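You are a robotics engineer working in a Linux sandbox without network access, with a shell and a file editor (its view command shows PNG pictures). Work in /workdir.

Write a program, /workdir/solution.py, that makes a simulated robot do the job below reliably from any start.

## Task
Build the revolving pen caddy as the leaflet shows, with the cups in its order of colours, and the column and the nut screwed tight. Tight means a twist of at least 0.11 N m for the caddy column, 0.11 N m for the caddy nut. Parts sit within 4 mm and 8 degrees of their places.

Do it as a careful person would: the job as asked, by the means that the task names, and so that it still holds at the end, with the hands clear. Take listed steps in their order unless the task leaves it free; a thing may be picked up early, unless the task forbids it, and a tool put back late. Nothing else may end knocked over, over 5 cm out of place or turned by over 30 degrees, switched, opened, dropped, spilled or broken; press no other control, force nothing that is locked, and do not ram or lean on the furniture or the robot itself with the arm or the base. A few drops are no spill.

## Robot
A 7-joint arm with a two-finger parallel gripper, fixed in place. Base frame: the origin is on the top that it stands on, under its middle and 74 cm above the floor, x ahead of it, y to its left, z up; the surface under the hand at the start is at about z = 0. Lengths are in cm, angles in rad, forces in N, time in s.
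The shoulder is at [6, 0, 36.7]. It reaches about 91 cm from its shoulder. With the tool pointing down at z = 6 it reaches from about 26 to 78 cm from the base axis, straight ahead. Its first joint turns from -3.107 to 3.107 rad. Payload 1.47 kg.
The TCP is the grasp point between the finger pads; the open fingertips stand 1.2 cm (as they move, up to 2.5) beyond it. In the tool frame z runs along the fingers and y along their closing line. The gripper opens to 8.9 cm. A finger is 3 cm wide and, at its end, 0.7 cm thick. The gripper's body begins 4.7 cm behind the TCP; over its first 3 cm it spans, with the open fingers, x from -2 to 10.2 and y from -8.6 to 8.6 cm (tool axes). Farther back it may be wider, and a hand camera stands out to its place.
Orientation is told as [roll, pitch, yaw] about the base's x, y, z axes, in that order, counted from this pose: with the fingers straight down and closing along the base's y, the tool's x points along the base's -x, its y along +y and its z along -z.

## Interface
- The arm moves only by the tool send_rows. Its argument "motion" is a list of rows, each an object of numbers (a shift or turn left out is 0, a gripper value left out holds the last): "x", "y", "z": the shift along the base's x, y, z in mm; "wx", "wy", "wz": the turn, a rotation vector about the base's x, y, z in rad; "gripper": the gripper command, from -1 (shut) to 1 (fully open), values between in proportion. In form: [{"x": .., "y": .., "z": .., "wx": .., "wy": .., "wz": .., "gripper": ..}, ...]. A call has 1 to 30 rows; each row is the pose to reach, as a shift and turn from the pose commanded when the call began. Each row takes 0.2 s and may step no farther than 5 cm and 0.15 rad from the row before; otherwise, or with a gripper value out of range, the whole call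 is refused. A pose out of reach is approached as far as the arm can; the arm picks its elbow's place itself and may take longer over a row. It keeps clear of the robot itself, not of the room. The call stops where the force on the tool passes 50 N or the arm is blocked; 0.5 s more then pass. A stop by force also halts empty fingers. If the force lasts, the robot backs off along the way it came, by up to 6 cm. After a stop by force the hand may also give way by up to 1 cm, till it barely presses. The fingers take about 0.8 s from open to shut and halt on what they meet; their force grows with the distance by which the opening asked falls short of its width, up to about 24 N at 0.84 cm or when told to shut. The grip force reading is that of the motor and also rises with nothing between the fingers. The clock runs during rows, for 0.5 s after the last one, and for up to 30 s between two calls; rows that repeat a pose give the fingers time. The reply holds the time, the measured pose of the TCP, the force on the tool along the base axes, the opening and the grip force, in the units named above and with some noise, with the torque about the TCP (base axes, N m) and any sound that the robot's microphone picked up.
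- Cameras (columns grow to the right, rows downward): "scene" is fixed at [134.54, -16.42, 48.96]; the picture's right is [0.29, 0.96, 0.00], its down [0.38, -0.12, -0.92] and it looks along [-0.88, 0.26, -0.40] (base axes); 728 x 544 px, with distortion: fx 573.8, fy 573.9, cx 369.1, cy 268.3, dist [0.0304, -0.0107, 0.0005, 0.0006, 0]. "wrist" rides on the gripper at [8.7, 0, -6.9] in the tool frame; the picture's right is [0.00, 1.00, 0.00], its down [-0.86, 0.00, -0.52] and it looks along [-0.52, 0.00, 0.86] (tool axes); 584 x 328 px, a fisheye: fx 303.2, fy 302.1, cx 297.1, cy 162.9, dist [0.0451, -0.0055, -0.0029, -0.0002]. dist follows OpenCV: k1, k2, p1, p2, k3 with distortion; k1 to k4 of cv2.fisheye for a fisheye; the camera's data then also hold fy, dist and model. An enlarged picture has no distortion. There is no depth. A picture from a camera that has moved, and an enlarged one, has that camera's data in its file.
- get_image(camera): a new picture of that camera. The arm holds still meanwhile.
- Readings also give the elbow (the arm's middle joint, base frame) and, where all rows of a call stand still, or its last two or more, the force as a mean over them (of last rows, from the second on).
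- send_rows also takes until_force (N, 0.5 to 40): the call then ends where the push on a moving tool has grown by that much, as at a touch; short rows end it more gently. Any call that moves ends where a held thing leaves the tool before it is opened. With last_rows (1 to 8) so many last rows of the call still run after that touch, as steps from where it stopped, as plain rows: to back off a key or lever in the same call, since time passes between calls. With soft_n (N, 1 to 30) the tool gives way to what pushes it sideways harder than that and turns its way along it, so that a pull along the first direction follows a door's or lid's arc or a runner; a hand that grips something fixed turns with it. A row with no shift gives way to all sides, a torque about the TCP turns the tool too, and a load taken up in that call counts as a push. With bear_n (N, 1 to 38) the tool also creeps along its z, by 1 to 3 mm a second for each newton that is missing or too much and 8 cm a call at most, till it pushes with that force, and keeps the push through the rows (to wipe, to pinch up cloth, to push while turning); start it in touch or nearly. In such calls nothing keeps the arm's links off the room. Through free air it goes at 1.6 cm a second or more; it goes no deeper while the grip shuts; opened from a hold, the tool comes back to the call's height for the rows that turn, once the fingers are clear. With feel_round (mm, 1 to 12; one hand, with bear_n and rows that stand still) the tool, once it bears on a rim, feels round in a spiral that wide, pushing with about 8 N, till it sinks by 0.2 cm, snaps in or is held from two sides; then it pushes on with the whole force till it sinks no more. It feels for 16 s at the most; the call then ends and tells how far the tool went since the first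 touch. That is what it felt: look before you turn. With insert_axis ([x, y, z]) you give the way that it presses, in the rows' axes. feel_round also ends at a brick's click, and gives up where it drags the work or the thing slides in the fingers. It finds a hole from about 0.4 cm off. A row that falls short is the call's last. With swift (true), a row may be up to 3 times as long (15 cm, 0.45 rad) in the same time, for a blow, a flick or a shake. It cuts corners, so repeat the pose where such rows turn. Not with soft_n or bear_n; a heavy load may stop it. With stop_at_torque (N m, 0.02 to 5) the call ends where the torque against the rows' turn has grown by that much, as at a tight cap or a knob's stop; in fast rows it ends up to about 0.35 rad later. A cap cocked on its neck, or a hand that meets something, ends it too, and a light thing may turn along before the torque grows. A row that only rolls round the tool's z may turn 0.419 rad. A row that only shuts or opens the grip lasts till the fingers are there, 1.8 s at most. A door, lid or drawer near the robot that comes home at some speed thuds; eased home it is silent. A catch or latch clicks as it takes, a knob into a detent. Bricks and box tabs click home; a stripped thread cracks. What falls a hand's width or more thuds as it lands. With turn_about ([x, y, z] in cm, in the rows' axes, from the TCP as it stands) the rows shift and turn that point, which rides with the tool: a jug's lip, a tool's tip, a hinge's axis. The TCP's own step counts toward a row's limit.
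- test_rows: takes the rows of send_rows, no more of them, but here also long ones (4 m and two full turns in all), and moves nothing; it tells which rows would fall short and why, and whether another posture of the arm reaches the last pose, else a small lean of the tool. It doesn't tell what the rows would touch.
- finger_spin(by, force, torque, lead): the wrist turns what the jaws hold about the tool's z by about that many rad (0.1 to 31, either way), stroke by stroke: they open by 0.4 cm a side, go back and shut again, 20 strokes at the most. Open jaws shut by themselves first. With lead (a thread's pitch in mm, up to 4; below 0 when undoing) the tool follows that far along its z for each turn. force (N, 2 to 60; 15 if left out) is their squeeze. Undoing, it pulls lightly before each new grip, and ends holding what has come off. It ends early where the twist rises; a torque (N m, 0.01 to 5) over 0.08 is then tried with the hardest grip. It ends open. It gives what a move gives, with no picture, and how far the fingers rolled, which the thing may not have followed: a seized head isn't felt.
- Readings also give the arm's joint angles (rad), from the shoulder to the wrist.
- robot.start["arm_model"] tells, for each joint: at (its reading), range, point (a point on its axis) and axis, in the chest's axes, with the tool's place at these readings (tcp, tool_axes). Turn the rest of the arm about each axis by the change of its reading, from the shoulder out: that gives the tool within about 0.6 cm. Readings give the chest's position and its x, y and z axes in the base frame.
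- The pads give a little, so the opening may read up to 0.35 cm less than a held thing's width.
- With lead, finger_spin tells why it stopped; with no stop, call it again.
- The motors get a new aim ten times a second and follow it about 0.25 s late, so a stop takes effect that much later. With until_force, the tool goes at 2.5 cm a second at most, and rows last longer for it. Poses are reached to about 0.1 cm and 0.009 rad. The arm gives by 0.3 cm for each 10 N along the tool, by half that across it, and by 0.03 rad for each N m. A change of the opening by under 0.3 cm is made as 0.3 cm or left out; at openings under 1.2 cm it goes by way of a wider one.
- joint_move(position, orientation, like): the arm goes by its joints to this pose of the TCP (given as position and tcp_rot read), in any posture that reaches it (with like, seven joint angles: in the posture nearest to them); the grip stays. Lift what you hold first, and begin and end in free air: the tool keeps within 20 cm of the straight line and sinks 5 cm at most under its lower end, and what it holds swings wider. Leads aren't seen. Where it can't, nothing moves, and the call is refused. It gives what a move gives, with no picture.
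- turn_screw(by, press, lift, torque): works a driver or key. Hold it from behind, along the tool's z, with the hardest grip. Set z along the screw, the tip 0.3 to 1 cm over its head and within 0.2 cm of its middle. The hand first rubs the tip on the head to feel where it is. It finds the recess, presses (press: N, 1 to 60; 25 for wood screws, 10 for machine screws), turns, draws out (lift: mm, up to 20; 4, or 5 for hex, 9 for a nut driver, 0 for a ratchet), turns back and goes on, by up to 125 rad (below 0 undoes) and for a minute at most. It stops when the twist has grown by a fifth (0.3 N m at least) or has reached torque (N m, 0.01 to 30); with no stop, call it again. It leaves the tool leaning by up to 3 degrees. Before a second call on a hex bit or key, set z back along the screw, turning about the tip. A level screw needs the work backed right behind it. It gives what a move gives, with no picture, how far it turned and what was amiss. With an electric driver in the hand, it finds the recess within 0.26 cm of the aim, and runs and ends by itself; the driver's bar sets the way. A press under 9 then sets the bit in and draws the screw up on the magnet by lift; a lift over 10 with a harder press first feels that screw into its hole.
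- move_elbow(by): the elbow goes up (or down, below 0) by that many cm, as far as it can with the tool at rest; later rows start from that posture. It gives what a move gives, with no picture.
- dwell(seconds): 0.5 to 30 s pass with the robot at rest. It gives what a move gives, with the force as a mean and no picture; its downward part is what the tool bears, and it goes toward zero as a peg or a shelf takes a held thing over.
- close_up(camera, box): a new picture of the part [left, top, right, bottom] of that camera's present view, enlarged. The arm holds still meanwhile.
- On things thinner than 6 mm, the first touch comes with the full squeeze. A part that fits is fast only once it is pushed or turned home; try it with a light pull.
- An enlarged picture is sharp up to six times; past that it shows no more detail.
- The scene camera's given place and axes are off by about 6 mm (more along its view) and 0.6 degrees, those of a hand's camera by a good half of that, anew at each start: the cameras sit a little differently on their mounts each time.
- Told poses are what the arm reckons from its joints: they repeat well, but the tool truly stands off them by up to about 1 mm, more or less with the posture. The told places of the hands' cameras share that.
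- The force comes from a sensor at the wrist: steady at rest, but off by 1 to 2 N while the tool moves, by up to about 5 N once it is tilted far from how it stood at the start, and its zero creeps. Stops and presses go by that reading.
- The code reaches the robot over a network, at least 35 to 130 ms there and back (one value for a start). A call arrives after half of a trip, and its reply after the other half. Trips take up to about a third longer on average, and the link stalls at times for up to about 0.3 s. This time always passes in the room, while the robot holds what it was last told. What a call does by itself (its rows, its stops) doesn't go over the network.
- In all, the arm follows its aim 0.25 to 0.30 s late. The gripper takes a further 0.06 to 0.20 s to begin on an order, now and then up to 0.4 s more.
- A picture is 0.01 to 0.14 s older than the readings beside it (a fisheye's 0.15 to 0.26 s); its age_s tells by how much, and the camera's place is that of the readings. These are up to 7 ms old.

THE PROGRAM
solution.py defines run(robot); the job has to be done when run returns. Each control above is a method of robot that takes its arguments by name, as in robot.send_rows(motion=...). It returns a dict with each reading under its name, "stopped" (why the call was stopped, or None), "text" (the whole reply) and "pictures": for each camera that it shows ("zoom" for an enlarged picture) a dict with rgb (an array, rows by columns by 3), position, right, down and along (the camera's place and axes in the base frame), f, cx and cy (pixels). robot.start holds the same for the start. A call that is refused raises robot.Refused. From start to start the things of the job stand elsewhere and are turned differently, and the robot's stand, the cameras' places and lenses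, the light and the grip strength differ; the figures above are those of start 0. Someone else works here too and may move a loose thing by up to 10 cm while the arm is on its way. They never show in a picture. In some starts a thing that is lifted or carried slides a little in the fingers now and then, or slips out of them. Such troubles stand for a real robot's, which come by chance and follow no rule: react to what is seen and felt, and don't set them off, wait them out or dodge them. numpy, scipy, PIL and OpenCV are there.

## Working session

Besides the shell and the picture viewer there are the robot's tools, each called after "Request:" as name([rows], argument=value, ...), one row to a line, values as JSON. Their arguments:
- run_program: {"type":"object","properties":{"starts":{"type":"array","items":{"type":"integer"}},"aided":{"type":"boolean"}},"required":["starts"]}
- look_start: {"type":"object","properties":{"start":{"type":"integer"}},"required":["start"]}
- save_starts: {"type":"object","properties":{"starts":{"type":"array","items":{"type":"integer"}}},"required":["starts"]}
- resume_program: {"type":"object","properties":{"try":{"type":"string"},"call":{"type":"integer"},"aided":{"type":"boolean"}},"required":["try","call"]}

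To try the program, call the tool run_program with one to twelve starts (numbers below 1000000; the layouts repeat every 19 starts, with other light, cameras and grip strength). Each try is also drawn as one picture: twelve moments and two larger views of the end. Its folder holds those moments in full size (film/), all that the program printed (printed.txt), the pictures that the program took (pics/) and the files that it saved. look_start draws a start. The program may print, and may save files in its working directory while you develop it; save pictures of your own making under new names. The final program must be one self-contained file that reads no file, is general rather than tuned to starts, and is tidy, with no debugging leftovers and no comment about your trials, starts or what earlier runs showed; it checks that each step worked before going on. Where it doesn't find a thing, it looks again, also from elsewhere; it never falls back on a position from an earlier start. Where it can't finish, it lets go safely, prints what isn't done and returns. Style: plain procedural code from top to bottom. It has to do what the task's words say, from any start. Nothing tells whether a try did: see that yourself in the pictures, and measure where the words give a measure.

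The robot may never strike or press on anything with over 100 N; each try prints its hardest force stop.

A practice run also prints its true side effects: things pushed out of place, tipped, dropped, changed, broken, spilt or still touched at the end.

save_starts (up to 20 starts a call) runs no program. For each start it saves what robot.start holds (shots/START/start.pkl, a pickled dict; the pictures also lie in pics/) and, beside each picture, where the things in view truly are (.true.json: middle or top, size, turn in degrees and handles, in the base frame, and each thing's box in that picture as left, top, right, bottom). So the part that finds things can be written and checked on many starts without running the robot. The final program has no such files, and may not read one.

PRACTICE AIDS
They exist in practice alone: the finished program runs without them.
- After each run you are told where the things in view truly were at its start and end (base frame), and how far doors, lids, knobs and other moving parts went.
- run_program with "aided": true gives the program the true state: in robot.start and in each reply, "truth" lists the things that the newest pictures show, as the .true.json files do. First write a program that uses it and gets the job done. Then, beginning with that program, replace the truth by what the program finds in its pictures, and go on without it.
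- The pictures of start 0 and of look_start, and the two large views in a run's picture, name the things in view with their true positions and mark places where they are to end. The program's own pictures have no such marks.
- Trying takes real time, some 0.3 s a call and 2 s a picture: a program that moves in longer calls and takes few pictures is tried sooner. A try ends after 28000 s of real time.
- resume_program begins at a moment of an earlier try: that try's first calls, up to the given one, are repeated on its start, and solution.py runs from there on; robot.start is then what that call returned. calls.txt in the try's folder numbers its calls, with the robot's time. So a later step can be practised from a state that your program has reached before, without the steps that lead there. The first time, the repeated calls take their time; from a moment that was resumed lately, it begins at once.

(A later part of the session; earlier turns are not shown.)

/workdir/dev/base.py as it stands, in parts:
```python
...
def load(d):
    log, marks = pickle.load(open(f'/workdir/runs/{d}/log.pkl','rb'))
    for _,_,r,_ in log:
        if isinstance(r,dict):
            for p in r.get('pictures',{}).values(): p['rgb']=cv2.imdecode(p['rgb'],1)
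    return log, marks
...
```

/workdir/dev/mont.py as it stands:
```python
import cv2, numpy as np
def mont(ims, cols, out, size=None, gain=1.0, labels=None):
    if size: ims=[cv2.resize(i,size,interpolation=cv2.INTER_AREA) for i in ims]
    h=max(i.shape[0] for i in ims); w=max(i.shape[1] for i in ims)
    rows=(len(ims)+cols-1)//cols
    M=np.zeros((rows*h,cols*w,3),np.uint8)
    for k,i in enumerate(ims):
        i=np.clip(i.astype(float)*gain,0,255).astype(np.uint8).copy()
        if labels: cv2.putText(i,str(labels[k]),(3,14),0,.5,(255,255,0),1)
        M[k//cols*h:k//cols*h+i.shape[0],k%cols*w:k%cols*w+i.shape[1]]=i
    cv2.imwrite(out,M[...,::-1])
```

```bash
cd /workdir; sed -n 381,740p src/e_job.py
```

```text
    if len(p):
        cost, q = rate(held, p, R, around, loose)
        cost += 0.4 * joint_travel(q) + 0.3 * index
        if held["shape"] in SEATS:
            x, y, _ = (R @ axes_of(held)[:, 0]).T
            toward = S["pivots"][0] - S["base"]
            cost += 1.5 * np.cos(SEATS[held["shape"]][0] * (np.arctan2(y, x) - np.arctan2(toward[1], toward[0])))
        k = np.argmin(cost)
        if cost[k] < np.inf:
            return goals[index[k]]["p"] - R[k] @ held["p"], R[k], q[k], goals[index[k]]
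    raise Trouble("there is no way to set the " + name_of(held) + " down")


def go_over(goals):
    """Carries the held part to above one of the goals; returns that goal."""
    p, R, q, goal = placing(goals)
    S["tried"].append(middle_of(goal))
    go_near(p + RISE * UP, R, q)
    check_hold()
    return goal


def aligned(goal):
    """The tool's pose that puts the held part at a goal with the least turn."""
    R = swing(S["R"] @ S["held"]["a"], goal["a"]) @ S["R"]
    return goal["p"] - R @ S["held"]["p"], R


def looking_height(goal, step):
    """The lowest height over its goal at which the caddy hides little of the held part from the camera."""
    p, R = aligned(goal)
    least, points = 1.3 + (0 if step is None else STEPS[step][3]), part_balls(goal)[:, :3]
    for height in np.arange(least, RISE, 1.0):
        hidden = thickness(cylinders_of(S["built"]), p + R @ CAMERA_AT + height * UP, points + height * UP) > 0
        if hidden.mean() < 0.1:
            return height
    return RISE


def hover(goal, goals, step):
    """Brings the held part exactly over its goal, or else another one, by a picture; returns the goal as seen there."""
    for _ in range(4):
        (p, R), height = aligned(goal), looking_height(goal, step)
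        if slide(p + height * UP, R, 0.5, until_force=5):
            raise Trouble("something is in the way of the " + name_of(goal))
        view = look(S["p"] + S["R"] @ [0, 0, 4], 9.0)
        check_hold()
        measure_held(view)
        if step is not None:
            if not refit_caddy([view], goal["p"][2], [in_room(S["held"])]):
                raise Trouble("the caddy is not where it was")
            goal = place_of(step)
        p, R = aligned(goal)
        room = hand_room(p[None], R[None], gripping_balls(goal), cylinders_of(S["parts"] + S["built"])).min()
        if room < -0.25 or turn_between(S["R"], R) > 12:
            slide(S["p"] + (RISE - height) * UP, step=1.5)
            goal = go_over(goals if step is None else [goal])
        elif np.linalg.norm((p - S["p"])[:2]) < 0.7 and p[2] + height - S["p"][2] < 0.9:
            slide(p + height * UP, R)
            return goal
    raise Trouble("the " + name_of(goal) + " won't come to rest in the fingers")


def height_over(goal):
    return in_room(S["held"])["p"][2] - goal["p"][2]


def lower(goal, allowed):
    """Lowers the held part till it bears, more firmly where a bevel has to guide it; tells whether it got home.

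    The last bit of the way is the slowest."""
    for force in (5, 8, 12):
        first = height_over(goal) - allowed - 0.2
        if first < 0.3 or not slide(S["p"] - first * UP, step=0.25, until_force=force):
            slide(S["p"] - (height_over(goal) + 0.4) * UP, step=0.1, until_force=force)
        check_hold()
        if height_over(goal) < allowed:
            return True
    return False


def screw_down(goal):
    """Turns the column or the nut till it is tight, and tells whether it got so and went all the way down."""
    level = S["p"][2] - height_over(goal)
    if angle_between(S["R"][:, 2], -UP) > 2.5 or np.linalg.norm((S["p"] - goal["p"])[:2]) > 0.2:
        set_opening(width_of(goal) + 1.4)
        slide(np.r_[goal["p"][:2], S["p"][2]], swing(S["R"][:, 2], -UP) @ S["R"], 0.3)
    for _ in range(5):
        reply = note(S["robot"].finger_spin(by=20, force=15, torque=TWIST, lead=1.0))
        if reply["stopped"]:
            return "torque" in reply["stopped"] and S["p"][2] < level + 0.5
    return False


def set_down(goals, step):
    """Carries the held part to one of the goals and lowers it home; returns that goal."""
    goal = go_over(goals)
    allowed = 0.28 if step is None or goal["shape"] in DECK_OF else THREAD if goal["shape"] in SCREWED else 0.6
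    for attempt in range(3):
        goal = hover(goal, goals, step)
        start = S["p"]
        if lower(goal, allowed + 0.25 * attempt * (step is None)):
            return goal
        if attempt and step is not None:
            note(S["robot"].send_rows(motion=[row([0, 0, 0])] * 3, bear_n=8, feel_round=3, insert_axis=[0, 0, -1]))
            if height_over(goal) < allowed:
                return goal
        slide(np.r_[S["p"][:2], start[2]], step=1.0)
    raise Trouble("the " + name_of(goal) + " won't go down")


def let_go(goal, screwed=False):
    """Leaves the held part at its goal, screwed tight if so told, and draws the hand back; returns the part."""
    part = dict(goal, spin=in_room(S["held"])["spin"], views=None, moves=goal.get("moves", 0) + 1)
    tight = screw_down(goal) if screwed else True
    set_opening(width_of(part) + 0.8)
    S["parts"].append(part)
    S["held"], S["tried"] = None, []
    slide(S["p"] + 3 * UP, step=0.75)
    slide(S["p"] + (RISE - 3) * UP)
    if not tight:
        raise Trouble("the " + name_of(part) + " did not get tight")
    return part


def is_seated(step, views):
    """Whether the pictures show a step's part in its place."""
    part, others = place_of(step), S["parts"] + [place_of(other) for other in S["done"] - {step}]
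    found, = fit([part], views, (0.3, 0.2, 0.12, 0.1), slack=(0.5, 0.5, 0.08, 0.03, 0.03, 0.1), others=others)
    near = np.linalg.norm(found["p"] - part["p"]) < 0.36 and angle_between(found["a"], UP) < 5
    return near and support(found, views, others=others)[0] > 0.33


def confirm(part, step, views):
    """Counts a part in if the pictures show it in its place."""
    loose, S["parts"] = S["parts"], without(part, S["parts"])
    if part["shape"] in SEATS:
        S["spins"][part["shape"]] = part["spin"]
    S["done"].add(step)
    rebuild()
    if not (refit_caddy(views, part["p"][2]) and is_seated(step, views)):
        S["parts"] = loose
        S["done"].remove(step)
        rebuild()
    return step in S["done"]


# ---------------------------------------------------------------- the job

def in_the_way():
    """The loose parts that the foot or the large deck would meet, cover or hem in."""
    site, near = building_site(), []
    for part in S["parts"]:
        gap = np.linalg.norm((part_balls(part)[:, :3] - site)[:, :2], axis=1).min()
        if gap < (7.0 if part["shape"] in ("ring", "large deck") else 10.7 if is_upright(part) else 12.7):
            near.append(part)
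    return near


def shift_foot(site):
    """Lifts the foot a little by its spindle and stands it on the site."""
    set_opening(3.5)
    R = turn(UP, np.arange(12) * np.pi / 6) @ TOOL_DOWN
    low = np.tile(S["base"] + 6.1 * UP, (len(R), 1))
    room = hand_room(low, R, hand_balls(3.5), cylinders_of(S["parts"])).min(1)
    if not go_to_best(low + RISE * UP, R, 20 * np.maximum(1 - room, 0)):
        raise Trouble("there is no clear way to the foot")
    if not refit_caddy([look(S["base"] + 3 * UP, 9.0)], 0.0):
        raise Trouble("the foot is not where it was")
    if not slide(S["base"] + 6.1 * UP, step=0.5, until_force=5):
        set_opening(0.0)
        note(S["robot"].dwell(seconds=0.5))
        if abs(S["opening"] - 1.4) < 0.4:
            start = S["p"]
            slide(start + 1.2 * UP, step=0.3)
            slide(start + 1.2 * UP + site - S["base"], step=0.4, until_force=15)
            slide(S["p"] - 1.8 * UP, step=0.2, until_force=10)
            S["base"] = S["base"] + (S["p"] - start) * [1, 1, 0]
            rebuild()
        set_opening(3.5)
    slide(S["p"] + RISE * UP)
    if not refit_caddy([look(S["base"] + 3 * UP, 9.0)], 0.0):
        raise Trouble("the foot is not where it was put")


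def move(part, step):
    """Takes a part to its place in the caddy or, without a step or if that can't be done at once, to a free spot."""
    if step is not None and part["shape"] not in SCREWED and np.linalg.norm(part["p"] - place_of(step)["p"]) < 1.0:
        others = without(part, S["parts"]) + S["built"]
        if confirm(part, step, close_views(part, others, close_views(part, others))):
            return
    goals, step = grip(part, step)
    screwed = step is not None and part["shape"] in SCREWED
    started = screwed and np.linalg.norm(in_room(S["held"])["p"] - goals[0]["p"]) < THREAD
    if not started:
        lift()
    part = let_go(goals[0] if started else set_down(goals, step), screwed)
    if step is not None and not confirm(part, step, [look(middle_of(part), radius_of(part) + 7)]):
        raise Trouble("the " + name_of(part) + " does not sit in its place")


def due_moves(step):
    """The moves that a step calls for, each a part and its step, or None for a free spot."""
    if STEPS[step][0] in ("ring", "large deck") and in_the_way():
        return [(part, None) for part in in_the_way()]
    due = [part for part in S["parts"] if (part["shape"], part["colour"]) == STEPS[step][:2]]
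    if not due:
        raise Trouble("the " + name_of(place_of(step)) + " is not to be found")
    return [(part, step) for part in sorted(due, key=lambda part: (part["p"][2] < 5, not is_upright(part)))]


def parts_near(place, distance, but):
    """The small loose parts near a place that were seldom shifted, the nearest first, but not those of some moves."""
    parts = [part for part in S["parts"] if part["shape"] not in (*SEATS, "column") and part.get("moves", 0) < 2
             and np.linalg.norm(part["p"] - place) < distance and all(part is not other for other, _ in but)]
    return sorted(parts, key=lambda part: np.linalg.norm(part["p"] - place))


def make_one(moves):
    """Makes the first of these moves for which there is a grip; tells whether there was one."""
    for part, step in moves:
        with contextlib.suppress(NoGrip):
            move(part, step)
            return True
    return False


def has_grip_alone(part):
    """Whether a part could be gripped if no other loose part were near."""
    parts, S["parts"] = S["parts"], [part]
    try:
        return bool(choose(part, None))
    except NoGrip:
        return False
    finally:
        S["parts"] = parts


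def advance(step):
    """Makes the next move towards a step.

    Parts lying near the caddy are stood up before its cups hem them in.  Where a part can't be
    gripped, its neighbours make room, or else it is pushed clear."""
    if building_site() is not S["base"] and not in_the_way():
        shift_foot(building_site())
        return
    moves = due_moves(step)
    near = parts_near(S["base"], 22, moves) if STEPS[step][0] == "cup" else []
    if make_one([(part, None) for part in near if not is_upright(part)] + moves):
        return
    moves = due_moves(step)
    stuck = moves[0][0]
    if not has_grip_alone(stuck) and push_clear(stuck):
        return
    if not make_one([(part, None) for part in parts_near(stuck["p"], 16, moves)]) and not push_clear(stuck):
        raise Trouble("the " + name_of(stuck) + " can be neither gripped nor pushed")


def check_caddy():
    """Looks at the caddy from all round and counts out any cup or pot that has left its seat."""
    views, middle = [], S["base"] + 10 * UP
    for _ in range(3):
        if aim_camera(middle, 30, 35, views):
            views.append(look(middle, 14.0))
    if views and refit_caddy(views, 0.0):
        for step, part in zip(sorted(S["done"]), S["built"]):
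            others = without(part, S["built"])
            if part["shape"] in DECK_OF and support(part, views, others=others)[1] > 40 and not is_seated(step, views):
                S["done"].remove(step)
        rebuild()


def put_down():
    """Gets rid of what the hand holds: on one of the free spots if it can, else straight below."""
    for _ in range(4):
        if is_holding():
            with contextlib.suppress(Trouble, S["robot"].Refused):
                lift()
                part = in_room(S["held"])
                let_go(set_down(standing_goals(part) + tilted_goals(part, 25) + tilted_goals(part, 90), None))
    if is_holding():
        while not slide(S["p"] - 10 * UP, step=0.4, until_force=4) and S["p"][2] > 1.5:
            pass
        set_opening(S["opening"] + 1.0)
        slide(S["p"] + RISE * UP)
    S["held"] = None


def look_again():
    """Maps the caddy and the loose parts afresh."""
    set_opening(0.0)
    views = board_views()
    if not views:
        raise Trouble("the camera can't get over the board")
    find_caddy(views)
    survey(views)
    top = max((part for part in S["built"] if part["shape"] not in DECK_OF), key=lambda part: part["p"][2])
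    if aim_camera(middle_of(top), 25, 25):
        refit_caddy([look(middle_of(top), 11.0)], top["p"][2])


def look_round():
    """Maps the board, the things beside it, the foot and the loose parts."""
    views = first_look()
    map_clutter(views)
    if not (find_foot(views) or find_foot(board_views((-20, 0, 20), 8)) or find_foot(board_views((-20, 0, 20), -8))):
        raise Trouble("the foot is not to be seen")
    survey(views)
    map_clutter(views)


def build():
    """Works through the leaflet's steps; after any trouble it empties the hand and looks again."""
    troubles, mapped = 0, False
    for _ in range(100):
        try:
            if not steps_left():
                check_caddy()
                if steps_left():
                    raise Trouble("a part has left its seat")
                return
            if mapped:
                advance(steps_left()[0])
            elif S["built"]:
                put_down()
                look_again()
            else:
                look_round()
            mapped = True
        except (Trouble, S["robot"].Refused) as trouble:
            troubles, mapped = troubles + 1, False
            if troubles > 12:
                raise Trouble(trouble) from trouble
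            print("Trying again:", trouble)
    raise Trouble("the work does not get on")


def withdraw():
    """Takes the hand up and away from the work."""
    high = ladder(S["q"])[-1]
    with contextlib.suppress(Trouble, S["robot"].Refused):
        if not travel(*[v[0] for v in forward(high)[:2]], high):
            slide(S["p"] + RISE * UP, step=0.5, until_force=5)


def run(robot):
    begin(robot)
    try:
        build()
        print("The caddy is built.")
    except Trouble as trouble:
        put_down()
        print("Gave up:", trouble)
        left = [name_of(dict(shape=STEPS[step][0], colour=STEPS[step][1])) for step in steps_left()]
        print("Not done:", ", ".join(left) or "the last look at the caddy")
    withdraw()
```

```bash
cd /workdir; ls runs | tail -30; ls runs/025_start132 | head; sed -n 425,470p runs/025_start132/calls.txt | cut -c1-260; cat runs/025_start132/printed.txt | head -30; cat dev/pics.py; cat dev/base.py; cat dev/tail.py
```

```text
023_start113
023_start114
023_start219
023_start230
023_start255
023_start272
024_start115
024_start116
024_start117
024_start118
024_start119
024_start120
024_start121
024_start122
024_start123
024_start124
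024_start125
025_start126
025_start127
025_start128
025_start129
025_start130
025_start131
025_start132
025_start133
025_start134
025_start135
025_start136
026_start132
027_start132
calls.txt
film
film.png
pics
printed.txt
solution.py
425 827.5 s send_rows
426 828.6 s send_rows
427 830.0 s send_rows
428 831.1 s send_rows
429 832.3 s send_rows
430 834.6 s joint_move
431 835.6 s dwell
432 835.7 s close_up
433 836.9 s send_rows
434 841.1 s send_rows
435 842.2 s dwell
436 842.3 s close_up
437 843.6 s send_rows
438 844.6 s dwell
439 846.5 s send_rows
440 848.6 s joint_move
441 851.9 s send_rows
442 853.0 s dwell
443 853.0 s close_up
444 854.1 s send_rows
445 856.0 s send_rows
446 858.0 s send_rows
447 878.7 s finger_spin
448 880.2 s send_rows
449 881.6 s send_rows
450 882.7 s send_rows
451 884.1 s send_rows
452 886.8 s joint_move
453 887.9 s dwell
454 888.0 s get_image
455 889.6 s joint_move
456 890.7 s dwell
457 890.8 s get_image
458 892.6 s joint_move
459 893.7 s dwell
460 893.8 s get_image
461 896.1 s joint_move
462 897.2 s dwell
463 897.3 s get_image
464 914.3 s joint_move
465 916.7 s joint_move
466 917.8 s dwell
467 917.9 s close_up
468 921.3 s joint_move
469 922.4 s dwell
470 922.5 s close_up
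Trying again: the nut did not get tight
Trying again: the nut is not to be found
Trying again: the nut can be neither gripped nor pushed
Trying again: the nut is not to be found
Trying again: the nut is not to be found
Trying again: the nut is not to be found
Trying again: the nut is not to be found
Trying again: the nut is not to be found
Trying again: the nut can be neither gripped nor pushed
Trying again: the nut is not to be found
Trying again: the nut can be neither gripped nor pushed
Trying again: the nut is not to be found
Gave up: the nut is not to be found
Not done: nut, pot, pot, pot, pot
# pics.py run call call ... : montage of a pure run's pictures by call number
import sys,glob,os,cv2,numpy as np
d=glob.glob('/workdir/runs/'+sys.argv[1].replace('_','_start'))[0]
calls=[int(l.split()[0]) for l in open(d+'/calls.txt') if l.split()[-1] in('get_image','close_up')]
files=sorted((f for f in glob.glob(d+'/pics/*.png') if not os.path.basename(f).startswith('000')),key=lambda f:int(os.path.basename(f).split('_')[0]))
P=dict(zip(calls,files)); ims=[]
for k in map(int,sys.argv[2:]):
    k=max(j for j in P if j<=k); im=np.clip(cv2.imread(P[k])*1.35,0,255).astype(np.uint8)
    im=cv2.resize(im,(440,440*im.shape[0]//im.shape[1])); im=np.pad(im,((0,max(0,440-len(im))),(0,0),(0,0)))[:440]
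    ims.append(cv2.putText(im.copy(),str(k),(5,20),0,.7,(0,255,255),2))
while len(ims)%3: ims.append(ims[0]*0)
cv2.imwrite('/workdir/dev/a.png',np.vstack([np.hstack(ims[i:i+3]) for i in range(0,len(ims),3)]))
import os; os.environ["OPENBLAS_NUM_THREADS"]="1"
import pickle, sys, json, glob, time, os, warnings
sys.path.insert(0,'/workdir/dev')
from mont import mont
for f in sorted(glob.glob('/workdir/src/[a-z]_*.py')): exec(compile(open(f).read(), f, 'exec'))
np.set_printoptions(precision=2, suppress=True, linewidth=170)
class Fake:
    class Refused(Exception): pass
def start_of(s):
    r = Fake(); r.start = pickle.load(open(f'/workdir/shots/{s}/start.pkl','rb')); begin(r); return r.start
def truth_of(s):
    T=[]
    for f in glob.glob(f'/workdir/shots/{s}/pics/*scene*.true.json'):
        d=json.load(open(f)); T+= d if isinstance(d,list) else d.get('things',d)
    return T
def true_board(T):
    col=[t for t in T if t['name']=='caddy column'][0]; u=turn(UP,np.radians(col['yaw']))
    return np.array(col['centre'])*[1,1,0]-u@[20,-5,0], u
def old_view(p, opening=0.0):
    A=np.array([p['right'],p['down'],p['along']]); S['R']=A.T@CAMERA_AXES; S['p']=p['position']-S['R']@CAMERA_AT; S['opening']=opening
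    return view_of(p)
NAMES={'caddy foot':('foot','dark'),'bearing ring':('ring','blue'),'large deck':('large deck','white'),'small deck':('small deck','white'),'brass collar':('collar','brass'),'caddy column':('column','steel'),'caddy nut':('nut','dark'),'clip pot':('pot','teal')}
for c in 'blue green yellow red orange'.split(): NAMES[c+' pen cup']=('cup',c)
def true_parts(T):
    out=[]
    for t in T:
        if t['name'] not in NAMES: continue
        sh,col=NAMES[t['name']]
        if any(o['shape']==sh and np.linalg.norm(o['c']-t['centre'])<.5 for o in out): continue
        h=max(r[4] for r in SHAPES[sh])
        out.append(dict(shape=sh,colour=col,c=np.array(t['centre']),p=np.array(t['centre'])-h/2*UP,a=UP.copy(),spin=np.radians(t['yaw']),tilt=t.get('tilt',0),yaw=t['yaw']))
    return out
def draw(view, parts, gain=1.5, scale=1, others=None):
    im=np.clip(view['rgb']*gain,0,255).astype(np.uint8)
    im=cv2.resize(im,None,fx=scale,fy=scale,interpolation=cv2.INTER_CUBIC)
    for part in parts:
        P=edges_of(part,camera_of(view)[0],np.zeros((0,8)) if others is None else others)[0]
        for u in (pixels(view,P)+.5)*scale-.5:
            if np.abs(u).max()<5000: cv2.circle(im,(int(u[0]*16),int(u[1]*16)),12,(255,0,255),-1,cv2.LINE_AA,4)
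    return im
def plot(X, m=None, u=None, k=2.5):
    im=np.full((int(150*k),int(140*k),3),255,np.uint8)
    f=lambda p:(int((p[0]+40)*k),int((80-p[1])*k))
    cv2.rectangle(im,f((-14,-14)),f((14,21)),(150,150,150),1)
    if m is not None:
        for b in m+board_rim()[0]@u.T: cv2.circle(im,f(b),1,(0,0,0),-1)
    for x in X:
        c=cv2.applyColorMap(np.uint8([[np.clip(x[2]/30*255,0,255)]]),cv2.COLORMAP_JET)[0,0][::-1]
        cv2.circle(im,f(x),2,tuple(int(v) for v in c),-1)
    cv2.rectangle(im,(0,0),(im.shape[1]-1,20),(0,0,0),-1)
    return im
def load(d):
    log, marks = pickle.load(open(f'/workdir/runs/{d}/log.pkl','rb'))
    for _,_,r,_ in log:
        if isinstance(r,dict):
            for p in r.get('pictures',{}).values(): p['rgb']=cv2.imdecode(p['rgb'],1)
    return log, marks
def load_views(d):
    log, marks = load(d); r=Fake(); r.start=log[0][2]; begin(r); V={}; T=[]
    for k,(n,kw,r,_) in enumerate(log):
        if not isinstance(r,dict): continue
        if 'position' in r: note(r)
        T+=r.get('truth',[])
        if n in('get_image','close_up'): V[k+1]=view_of(list(r['pictures'].values())[0])
    survey=[v for k,v in V.items() if k<=marks[0][0]]
    groups={}
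    for m in marks[1:]: groups.setdefault(m[1],(m[2],[]))[1].append(V[m[0]])
    return survey, groups, T
def load2(d):
    """loads a run with snapshots; returns log; at(k) restores the state at picture call k and gives its view"""
    global LOG,SNAP,PICS,GRID
    d=glob.glob(f'/workdir/runs/{d}')[0]
    LOG,SNAP,GRID=pickle.load(open(d+'/log2.pkl','rb'))
    files=sorted((f for f in glob.glob(d+'/pics/*.png') if not os.path.basename(f).startswith('000')),key=lambda f:int(os.path.basename(f).split('_')[0]))
    PICS=dict(zip(sorted(SNAP),files)); assert len(files)==len(SNAP),(len(files),len(SNAP))
    r=Fake(); r.start=LOG[0][2]; begin(r); S['clutter']=np.float64(GRID); return LOG
def at(k):
    k=max(j for j in SNAP if j<=k); S.update({a:(b.copy() if hasattr(b,'copy') else b) for a,b in SNAP[k].items()})
    p=dict(list(LOG[k][2]['pictures'].values())[0],rgb=cv2.imread(PICS[k])[...,::-1].copy()); return view_of(p)
def truth_at(k):
    k=max(j for j in SNAP if j<=k); return LOG[k][2].get('truth',[])
def brief(p): return '%s p%s a%s s%.2f'%(name_of(p),p['p'],p['a'],p.get('spin',0)) if p else None


# ---- development only: records the replies
import pickle as _pickle, time as _time, traceback as _tb
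np.set_printoptions(precision=2, suppress=True, linewidth=200)
_LOG, _SNAP, _EV, _GRID = [], {}, [], {}
def _ev(*a):
    _EV.append('%4d ' % (len(_LOG) - 1) + ' '.join(('%.2f' % x if isinstance(x, float) else str(x)) for x in a))
def _strip(p): return {k: v for k, v in p.items() if k != 'views'} if p else p
def _desc(p): return '%s p%s t%.0f' % (name_of(p), p['p'], angle_between(p['a'], UP)) if isinstance(p, dict) else p
class _Rec:
    def __init__(self, robot):
        self._r, self.start, self.Refused = robot, robot.start, robot.Refused
        _LOG.append(('start', {}, robot.start, 0))
    def __getattr__(self, name):
        def call(**kw):
            try:
                r = getattr(self._r, name)(**kw)
            except self.Refused as e:
                _LOG.append((name, kw, str(e), _time.process_time())); _ev('REFUSED', name, str(e)[:200]); raise
            keep = dict(r, pictures={c: dict(p, rgb=None) for c, p in r.get('pictures', {}).items()})
            _LOG.append((name, kw, keep, _time.process_time()))
            if name in ('get_image', 'close_up'):
                s = {k: (v.copy() if hasattr(v, 'copy') else v) for k, v in S.items() if k not in ('robot', 'clutter')}
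                s.update(parts=[_strip(p) for p in S['parts']], held=_strip(S['held']))
                _SNAP[len(_LOG) - 1] = s
            if r.get('stopped') and 'as much as was asked' not in r['stopped']: _ev('STOP', name, r['stopped'][:200])
            if r.get('sound') or 'sound' in r.get('text', ''): _ev('SOUND', r.get('sound') or r['text'][r['text'].index('sound'):][:90])
            return r
        return call
def _watch(name, say):
    f = globals()[name]
    def g(*a, **k):
        r = f(*a, **k); m = say(r, *a)
        if m is not None: _ev(name, *m)
        return r
    globals()[name] = g
_watch('measure', lambda r, p: (_desc(r), 'moved', middle_of(r) - middle_of(p)))
_watch('inspect', lambda r, p, o: (_desc(p), '->', _desc(r)))
_watch('grip', lambda r, p, s: (name_of(p), 'step', r[1], 'w', S['opening'], 'tilt', angle_between(S['R'][:, 2], -UP), 'held', S['held']['p'], S['held']['a']))
_watch('measure_held', lambda r, v: (S['held']['p'], S['held']['a'], float(support(in_room(S['held']), [v], False, S['built'], .03)[0])))
_watch('refit_caddy', lambda r, *a: (r, S['base'], np.array(list(S['spins'].values())), _last[0], _last[1]))
_watch('lower', lambda r, g, a: (name_of(g), height_over(g), r))
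_watch('screw_down', lambda r, g: (r, height_over(g), S['p'] - S['base']))
_sup, _last = support, [0, 0, 0]
def support(p, *a, **k):
    r = _sup(p, *a, **k); _last[:] = float(r[0]), r[1], p; return r
_watch('is_seated', lambda r, s, v: (name_of(place_of(s)), bool(r), _last[0], _last[1], _last[2]['p'] - place_of(s)['p']))
_watch('is_between_fingers', lambda r, p: (bool(r), _last[0], _last[1], _last[2]['p'] - p['p']))
_watch('follow', lambda r, q: (S['q'] - q,))
_watch("push_clear", lambda r, p: (_desc(p), r, S["p"]))
_watch('survey', lambda r, v: (len(S['parts']), 'missing', missing_parts()))
_watch('travel', lambda r, *a: None if r else ('FAILED', a[0]))
def _init(self, m):
    Exception.__init__(self, m); _ev('TROUBLE', m)
Trouble.__init__ = _init
_la, _n = look_again, [0]
def look_again():
    _n[0] += 1
    if _n[0] > _MAX_TROUBLES: raise RuntimeError('dev limit')
    _la()
_MAX_TROUBLES = 7
_run = run
def run(robot):
    try:
        _run(_Rec(robot))
    except Exception as e:
        _ev(_tb.format_exc()); print(repr(e)[:200])
    finally:
        _LOG[0] = ('start', {}, dict(robot.start), 0)
        _pickle.dump((_LOG, _SNAP, np.float16(S['clutter'])), open('log2.pkl', 'wb'))
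        open('events.txt', 'w').write('\n'.join(_EV) + '\n')
        print('done', len(S['done']), 'calls', len(_LOG), 'cpu', round(_time.process_time()))
```

```bash
cd /workdir; cat > dev/spins.py <<'EOF'
import pickle,glob,sys,re
for d in sorted(glob.glob('/workdir/runs/02[34]_*'))[:int(sys.argv[1])]:
    LOG,SNAP,G=pickle.load(open(d+'/log2.pkl','rb'))
    out=[]
    for k,(n,kw,r,_) in enumerate(LOG):
        if n=='finger_spin':
            prev=LOG[k-1][2]
            out.append('%d: %.0fs z %.2f->%.2f w %.2f %s'%(k,r['clock']-prev['clock'],prev['position'][2],r['position'][2],prev['grip_width'],(r['stopped'] or '-')[:60]))
            last=r['text']
    print(d[-12:],' | '.join(out))
print(last)
EOF
python dev/spins.py 22; ls runs/026_start132 runs/027_start132; cat runs/026_start132/printed.txt | cut -c1-700 | head -20;  cat runs/027_start132/printed.txt | cut -c1-500 | head -20
```

```text
023_start108 201: 61s z 16.10->15.78 w 2.21 - | 202: 44s z 15.78->15.69 w 3.29 the twist at the wrist rose to the torque asked for | 420: 64s z 22.53->22.30 w 2.95 - | 421: 63s z 22.30->22.07 w 4.39 - | 422: 33s z 22.07->22.05 w 4.39 the twist at the wrist rose to the torque asked for
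023_start109 151: 59s z 16.05->15.77 w 2.16 - | 152: 53s z 15.77->15.58 w 3.29 the twist at the wrist rose to the torque asked for | 366: 63s z 22.52->22.38 w 2.95 - | 367: 60s z 22.38->22.08 w 4.39 - | 368: 45s z 22.08->22.04 w 4.39 the twist at the wrist rose to the torque asked for
023_start110 131: 59s z 16.06->15.84 w 2.17 - | 132: 44s z 15.84->15.62 w 3.27 the twist at the wrist rose to the torque asked for | 327: 64s z 22.56->22.19 w 2.96 - | 328: 61s z 22.19->21.91 w 4.41 - | 329: 25s z 21.91->21.84 w 4.41 the twist at the wrist rose to the torque asked for
023_start111 179: 62s z 16.11->15.75 w 2.20 - | 180: 43s z 15.75->15.68 w 3.35 the twist at the wrist rose to the torque asked for | 412: 67s z 22.47->22.21 w 2.95 - | 413: 63s z 22.21->21.93 w 4.39 - | 414: 37s z 21.93->21.86 w 4.39 the twist at the wrist rose to the torque asked for
023_start112 177: 60s z 16.13->15.87 w 2.16 - | 178: 45s z 15.87->15.83 w 3.28 the twist at the wrist rose to the torque asked for | 486: 65s z 22.57->22.18 w 2.95 - | 487: 63s z 22.18->21.99 w 4.39 - | 488: 24s z 21.99->21.92 w 4.39 the twist at the wrist rose to the torque asked for
023_start113 166: 61s z 16.04->15.68 w 2.21 - | 167: 43s z 15.68->15.48 w 3.29 the twist at the wrist rose to the torque asked for | 406: 64s z 22.48->22.20 w 2.95 - | 407: 63s z 22.20->21.85 w 4.39 - | 408: 34s z 21.85->21.71 w 4.39 the twist at the wrist rose to the torque asked for
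023_start114 206: 61s z 16.12->15.90 w 2.16 - | 207: 43s z 15.90->15.71 w 3.28 the twist at the wrist rose to the torque asked for | 380: 60s z 22.79->22.55 w 2.91 - | 381: 61s z 22.55->22.36 w 4.29 - | 382: 45s z 22.36->22.28 w 4.40 the twist at the wrist rose to the torque asked for
023_start219 196: 70s z 16.29->16.02 w 2.17 - | 197: 34s z 16.02->15.89 w 3.27 the twist at the wrist rose to the torque asked for | 522: 63s z 22.54->22.31 w 2.96 - | 523: 61s z 22.31->22.09 w 4.45 - | 524: 35s z 22.09->21.99 w 4.45 the twist at the wrist rose to the torque asked for
023_start230 171: 61s z 16.11->15.80 w 2.20 - | 172: 36s z 15.80->15.65 w 3.28 the twist at the wrist rose to the torque asked for | 397: 63s z 22.48->22.26 w 3.00 - | 398: 65s z 22.26->22.06 w 4.44 - | 399: 45s z 22.06->21.97 w 4.44 the twist at the wrist rose to the torque asked for
023_start255 296: 61s z 16.13->15.70 w 2.21 - | 297: 35s z 15.70->15.56 w 3.27 the twist at the wrist rose to the torque asked for | 466: 64s z 22.74->22.38 w 2.97 - | 467: 63s z 22.38->22.13 w 4.39 - | 468: 48s z 22.13->22.01 w 4.46 the twist at the wrist rose to the torque asked for
023_start272 221: 59s z 16.05->15.76 w 2.16 - | 222: 44s z 15.76->15.60 w 3.28 the twist at the wrist rose to the torque asked for | 392: 64s z 22.58->22.24 w 3.00 - | 393: 62s z 22.24->22.01 w 4.44 - | 394: 35s z 22.01->21.86 w 4.44 the twist at the wrist rose to the torque asked for
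024_start115 158: 65s z 16.17->15.75 w 2.16 - | 159: 33s z 15.75->15.76 w 3.27 the twist at the wrist rose to the torque asked for | 436: 66s z 22.83->22.53 w 2.97 - | 437: 64s z 22.53->22.31 w 4.43 - | 438: 47s z 22.31->22.30 w 4.43 the twist at the wrist rose to the torque asked for
024_start116 167: 62s z 15.97->15.67 w 2.20 - | 168: 35s z 15.67->15.49 w 3.28 the twist at the wrist rose to the torque asked for | 391: 60s z 22.64->22.41 w 2.93 - | 392: 66s z 22.41->22.34 w 4.36 - | 393: 49s z 22.34->22.21 w 4.29 the twist at the wrist rose to the torque asked for
024_start117 193: 60s z 16.10->15.81 w 2.21 - | 194: 44s z 15.81->15.61 w 3.28 the twist at the wrist rose to the torque asked for | 522: 60s z 22.57->22.25 w 3.00 - | 523: 62s z 22.25->21.93 w 4.45 - | 524: 45s z 21.93->21.75 w 4.45 the twist at the wrist rose to the torque asked for
024_start118 156: 61s z 16.10->15.65 w 2.21 - | 157: 35s z 15.65->15.52 w 3.28 the twist at the wrist rose to the torque asked for | 411: 61s z 22.63->22.34 w 2.96 - | 412: 64s z 22.34->22.07 w 4.41 - | 413: 48s z 22.07->21.94 w 4.41 the twist at the wrist rose to the torque asked for
024_start119 246: 61s z 16.06->15.72 w 2.20 - | 247: 44s z 15.72->15.59 w 3.28 the twist at the wrist rose to the torque asked for | 493: 65s z 22.51->22.13 w 2.96 - | 494: 61s z 22.13->21.95 w 4.39 - | 495: 24s z 21.95->21.98 w 4.36 the twist at the wrist rose to the torque asked for
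024_start120 219: 70s z 16.05->15.67 w 2.16 - | 220: 34s z 15.67->15.54 w 3.28 the twist at the wrist rose to the torque asked for | 389: 62s z 22.56->22.22 w 2.92 - | 390: 61s z 22.22->21.99 w 4.36 - | 391: 34s z 21.99->21.90 w 4.28 the twist at the wrist rose to the torque asked for
024_start121 283: 61s z 15.97->15.61 w 2.20 - | 284: 42s z 15.61->15.47 w 3.27 the twist at the wrist rose to the torque asked for | 555: 60s z 22.58->22.23 w 2.95 - | 556: 65s z 22.23->21.97 w 4.40 - | 557: 45s z 21.97->21.89 w 4.35 the twist at the wrist rose to the torque asked for
024_start122 220: 62s z 16.11->15.72 w 2.16 - | 221: 34s z 15.72->15.66 w 3.28 the twist at the wrist rose to the torque asked for | 389: 67s z 22.74->22.39 w 2.92 - | 390: 66s z 22.39->22.08 w 4.36 - | 391: 50s z 22.08->21.91 w 4.24 the twist at the wrist rose to the torque asked for
024_start123 252: 62s z 16.06->16.02 w 2.18 - | 253: 44s z 16.02->15.97 w 3.29 the twist at the wrist rose to the torque asked for | 441: 64s z 22.97->22.68 w 2.89 - | 442: 65s z 22.68->22.58 w 4.40 - | 443: 25s z 22.58->22.53 w 4.40 the twist at the wrist rose to the torque asked for
024_start124 193: 70s z 16.07->15.86 w 2.18 - | 194: 33s z 15.86->15.72 w 3.26 the twist at the wrist rose to the torque asked for | 387: 62s z 22.57->22.29 w 2.89 - | 388: 62s z 22.29->22.06 w 4.25 - | 389: 35s z 22.06->21.89 w 4.25 the twist at the wrist rose to the torque asked for
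024_start125 175: 61s z 16.54->16.42 w 2.15 - | 176: 45s z 16.42->16.26 w 3.28 the twist at the wrist rose to the torque asked for | 406: 59s z 22.63->22.41 w 2.89 - | 407: 61s z 22.41->22.06 w 4.29 - | 408: 45s z 22.06->21.93 w 4.25 the twist at the wrist rose to the torque asked for
clock: 915.9
position: [21.21, 29.16, 21.93]
tcp_rot: [-0.01, 0.007, -1.956]
contact_force: [0.0, -0.1, 0.0]
mean force: [0.08, -0.09, 0.03]
wrist_torque: [-0.02, 0.02, 0.03]
grip_width: 4.25
finger_force: 0.1
joint angles: [0.735, -0.332, 0.361, 2.695, 0.183, 0.761, -0.241]
elbow: [1.1, -1.89, 65.99]
chest position: [-0.01, -0.01, 36.7]
chest axes: [[1.0, 0.0, 0.0], [0.0, 1.0, 0.0], [0.0, 0.0, 1.0]]
fingers rolled: 6.754
strokes: 5
stopped: the twist at the wrist rose to the torque asked for
runs/026_start132:
calls.txt
film
film.png
pics
printed.txt
solution.py

runs/027_start132:
calls.txt
film
film.png
pics
printed.txt
solution.py
clock: 859.1 | position: [26.41, 10.1, 22.53] | tcp_rot: [-0.002, -0.011, -0.319] | contact_force: [3.3, -2.8, -0.1] | wrist_torque: [-0.01, 0.06, 0.01] | grip_width: 2.96 | finger_force: 27.9 | joint angles: [0.489, -0.798, -0.024, 2.993, -0.033, 0.939, -2.332] | elbow: [-9.2, -8.21, 60.9] | joints allow a turn about the tool's z of: [3.142, -1.745] | chest position: [0.01, -0.02, 36.69] | chest axes: [[1.0, 0.0, 0.0], [0.0, 1.0, 0.0], [0.0, 0.0, 1.0]] | stopped in row 8: the force on the tool changed by as much as was asked; the commanded pose now lies on the row's line, as far along as the tool got
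{'name': 'caddy column', 'centre': [26.5, 10.0, 13.5], 'size': [2.2, 2.2, 10.9], 'yaw': 73.0, 'tilt': 0, 'foot_top_z': [8.0, 19.0]}
{'name': 'caddy nut', 'centre': [26.5, 10.1, 20.4], 'size': [3.0, 3.0, 3.7], 'yaw': 6.0, 'tilt': 0, 'foot_top_z': [18.5, 22.3]}
[{'name': 'caddy column', 'centre': [26.5, 10.0, 13.5], 'size': [2.2, 2.2, 10.9], 'yaw': 73.0, 'tilt': 0, 'foot_top_z': [8.0, 19.0]}, {'name': 'caddy nut', 'centre': [26.5, 10.1, 20.4], 'size': [3.0, 3.0, 3.7], 'yaw': 6.0, 'tilt': 0, 'foot_top_z': [18.5, 22.3]}]
clock: 923.7 | position: [26.48, 10.07, 22.26] | tcp_rot: [0.007, 0.005, -3.117] | contact_force: [-0.1, 0.2, -0.1] | mean force: [0.1, 0.06, -0.12] | wrist_torque: [-0.01, -0.01, -0.01] | grip_width: 4.35 | finger_force: 0.1 | joint angles: [0.197, -0.81, 0.311, 2.988, 0.265, 0.953, 0.236] | elbow: [-11.71, -1.9, 60.48] | chest position: [0.01, -0.02, 36.69] | chest axes: [[1.0, 0.0, 0.0], [0.0, 1.0, 0.0], [0.0, 0.0, 1.0]] | fingers rolled: 18.5 | strokes: 7
{'name': 'caddy column', 'centre': [26.5, 10.0, 13.5], 'size': [2.2, 2.2, 10.9], 'yaw': 73.0, 'tilt': 0, 'foot_top_z': [8.0, 19.0]}
{'name': 'caddy nut', 'centre': [26.5, 10.0, 20.1], 'size': [3.0, 3.0, 3.7], 'yaw': 20.0, 'tilt': 0, 'foot_top_z': [18.2, 21.9]}
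stopped: None
[{'name': 'caddy column', 'centre': [26.5, 10.0, 13.5], 'size': [2.2, 2.2, 10.9], 'yaw': 73.0, 'tilt': 0, 'foot_top_z': [8.0, 19.0]}, {'name': 'caddy nut', 'centre': [26.5, 10.0, 20.1], 'size': [3.0, 3.0, 3.7], 'yaw': 20.0, 'tilt': 0, 'foot_top_z': [18.2, 21.9]}]
clock: 922.2 | position: [26.47, 10.06, 22.19] | tcp_rot: [0.0, -0.012, -3.124] | contact_force: [0.0, 0.1, -0.3] | mean force: [-0.01, 0.01, -0.29] | wrist_torque: [0.0, 0.0, -0.01] | grip_width: 4.39 | finger_force: 0.0 | joint angles: [0.194, -0.791, 0.3, 2.979, 0.265, 0.958, 0.232] | elbow: [-11.29, -1.81, 60.91] | chest position: [0.01, -0.02, 36.69] | chest axes: [[1.0, 0.0, 0.0], [0.0, 1.0, 0.0], [0.0, 0.0, 1.0]] | fingers rolled: 18.5 | strokes: 7
[{'name': 'caddy column', 'centre': [26.5, 10.0, 13.5], 'size': [2.2, 2.2, 10.9], 'yaw': 73.0, 'tilt': 0, 'foot_top_z': [8.0, 19.0]}, {'name': 'caddy nut', 'centre': [26.5, 10.0, 20.1], 'size': [3.0, 3.0, 3.7], 'yaw': 21.0, 'tilt': 0, 'foot_top_z': [18.2, 21.9]}]
clock: 923.6 | position: [26.47, 10.06, 22.19] | tcp_rot: [0.0, -0.012, -3.124] | contact_force: [-0.1, 0.0, -0.4] | mean force: [-0.08, 0.1, -0.33] | wrist_torque: [0.01, -0.01, -0.01] | grip_width: 3.81 | finger_force: 0.0 | joint angles: [0.194, -0.791, 0.3, 2.979, 0.265, 0.958, 0.232] | elbow: [-11.29, -1.81, 60.91] | joints allow a turn about the tool's z of: [2.094, -4.363] | chest position: [0.01, -0.02, 36.69] | chest axes: [[1.0, 0.0, 0.0], [0.0, 1.0, 0.0], [0.0, 0.0, 1.0]]
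[{'name': 'caddy column', 'centre': [26.5, 10.0, 13.5], 'size': [2.2, 2.2, 10.9], 'yaw': 73.0, 'tilt': 0, 'foot_top_z': [8.0, 19.0]}, {'name': 'caddy nut', 'centre': [26.5, 10.0, 20.1], 'size': [3.0, 3.0, 3.7], 'yaw': 21.0, 'tilt': 0, 'foot_top_z': [18.2, 21.9]}]
clock: 925.1 | position: [26.41, 10.05, 25.26] | tcp_rot: [-0.002, -0.011, -3.124] | contact_force: [0.1, 0.1, -0.3] | wrist_torque: [-0.01, 0.02, -0.02] | grip_width: 3.81 | finger_force: 0.1 | joint angles: [0.185, -0.862, 0.276, 2.92, 0.241, 1.086, 0.234] | elbow: [-12.89, -2.1, 59.59] | joints allow a turn about the tool's z of: [1.571, -4.538] | chest position: [0.01, -0.02, 36.69] | chest axes: [[1.0, 0.0, 0.0], [0.0, 1.0, 0.0], [0.0, 0.0, 1.0]]
[{'name': 'caddy column', 'centre': [26.5, 10.0, 13.5], 'size': [2.2, 2.2, 10.9], 'yaw': 73.0, 'tilt': 0, 'foot_top_z': [8.0, 19.0]}, {'name': 'caddy nut', 'centre': [26.5, 10.0, 20.1], 'size': [3.0, 3.0, 3.7], 'yaw': 21.0, 'tilt': 0, 'foot_top_z': [18.2, 21.9]}]
```

```bash
cd /workdir; python dev/pics.py 025_132 432 436 443 457 460 504
```

```text
(no output)
```

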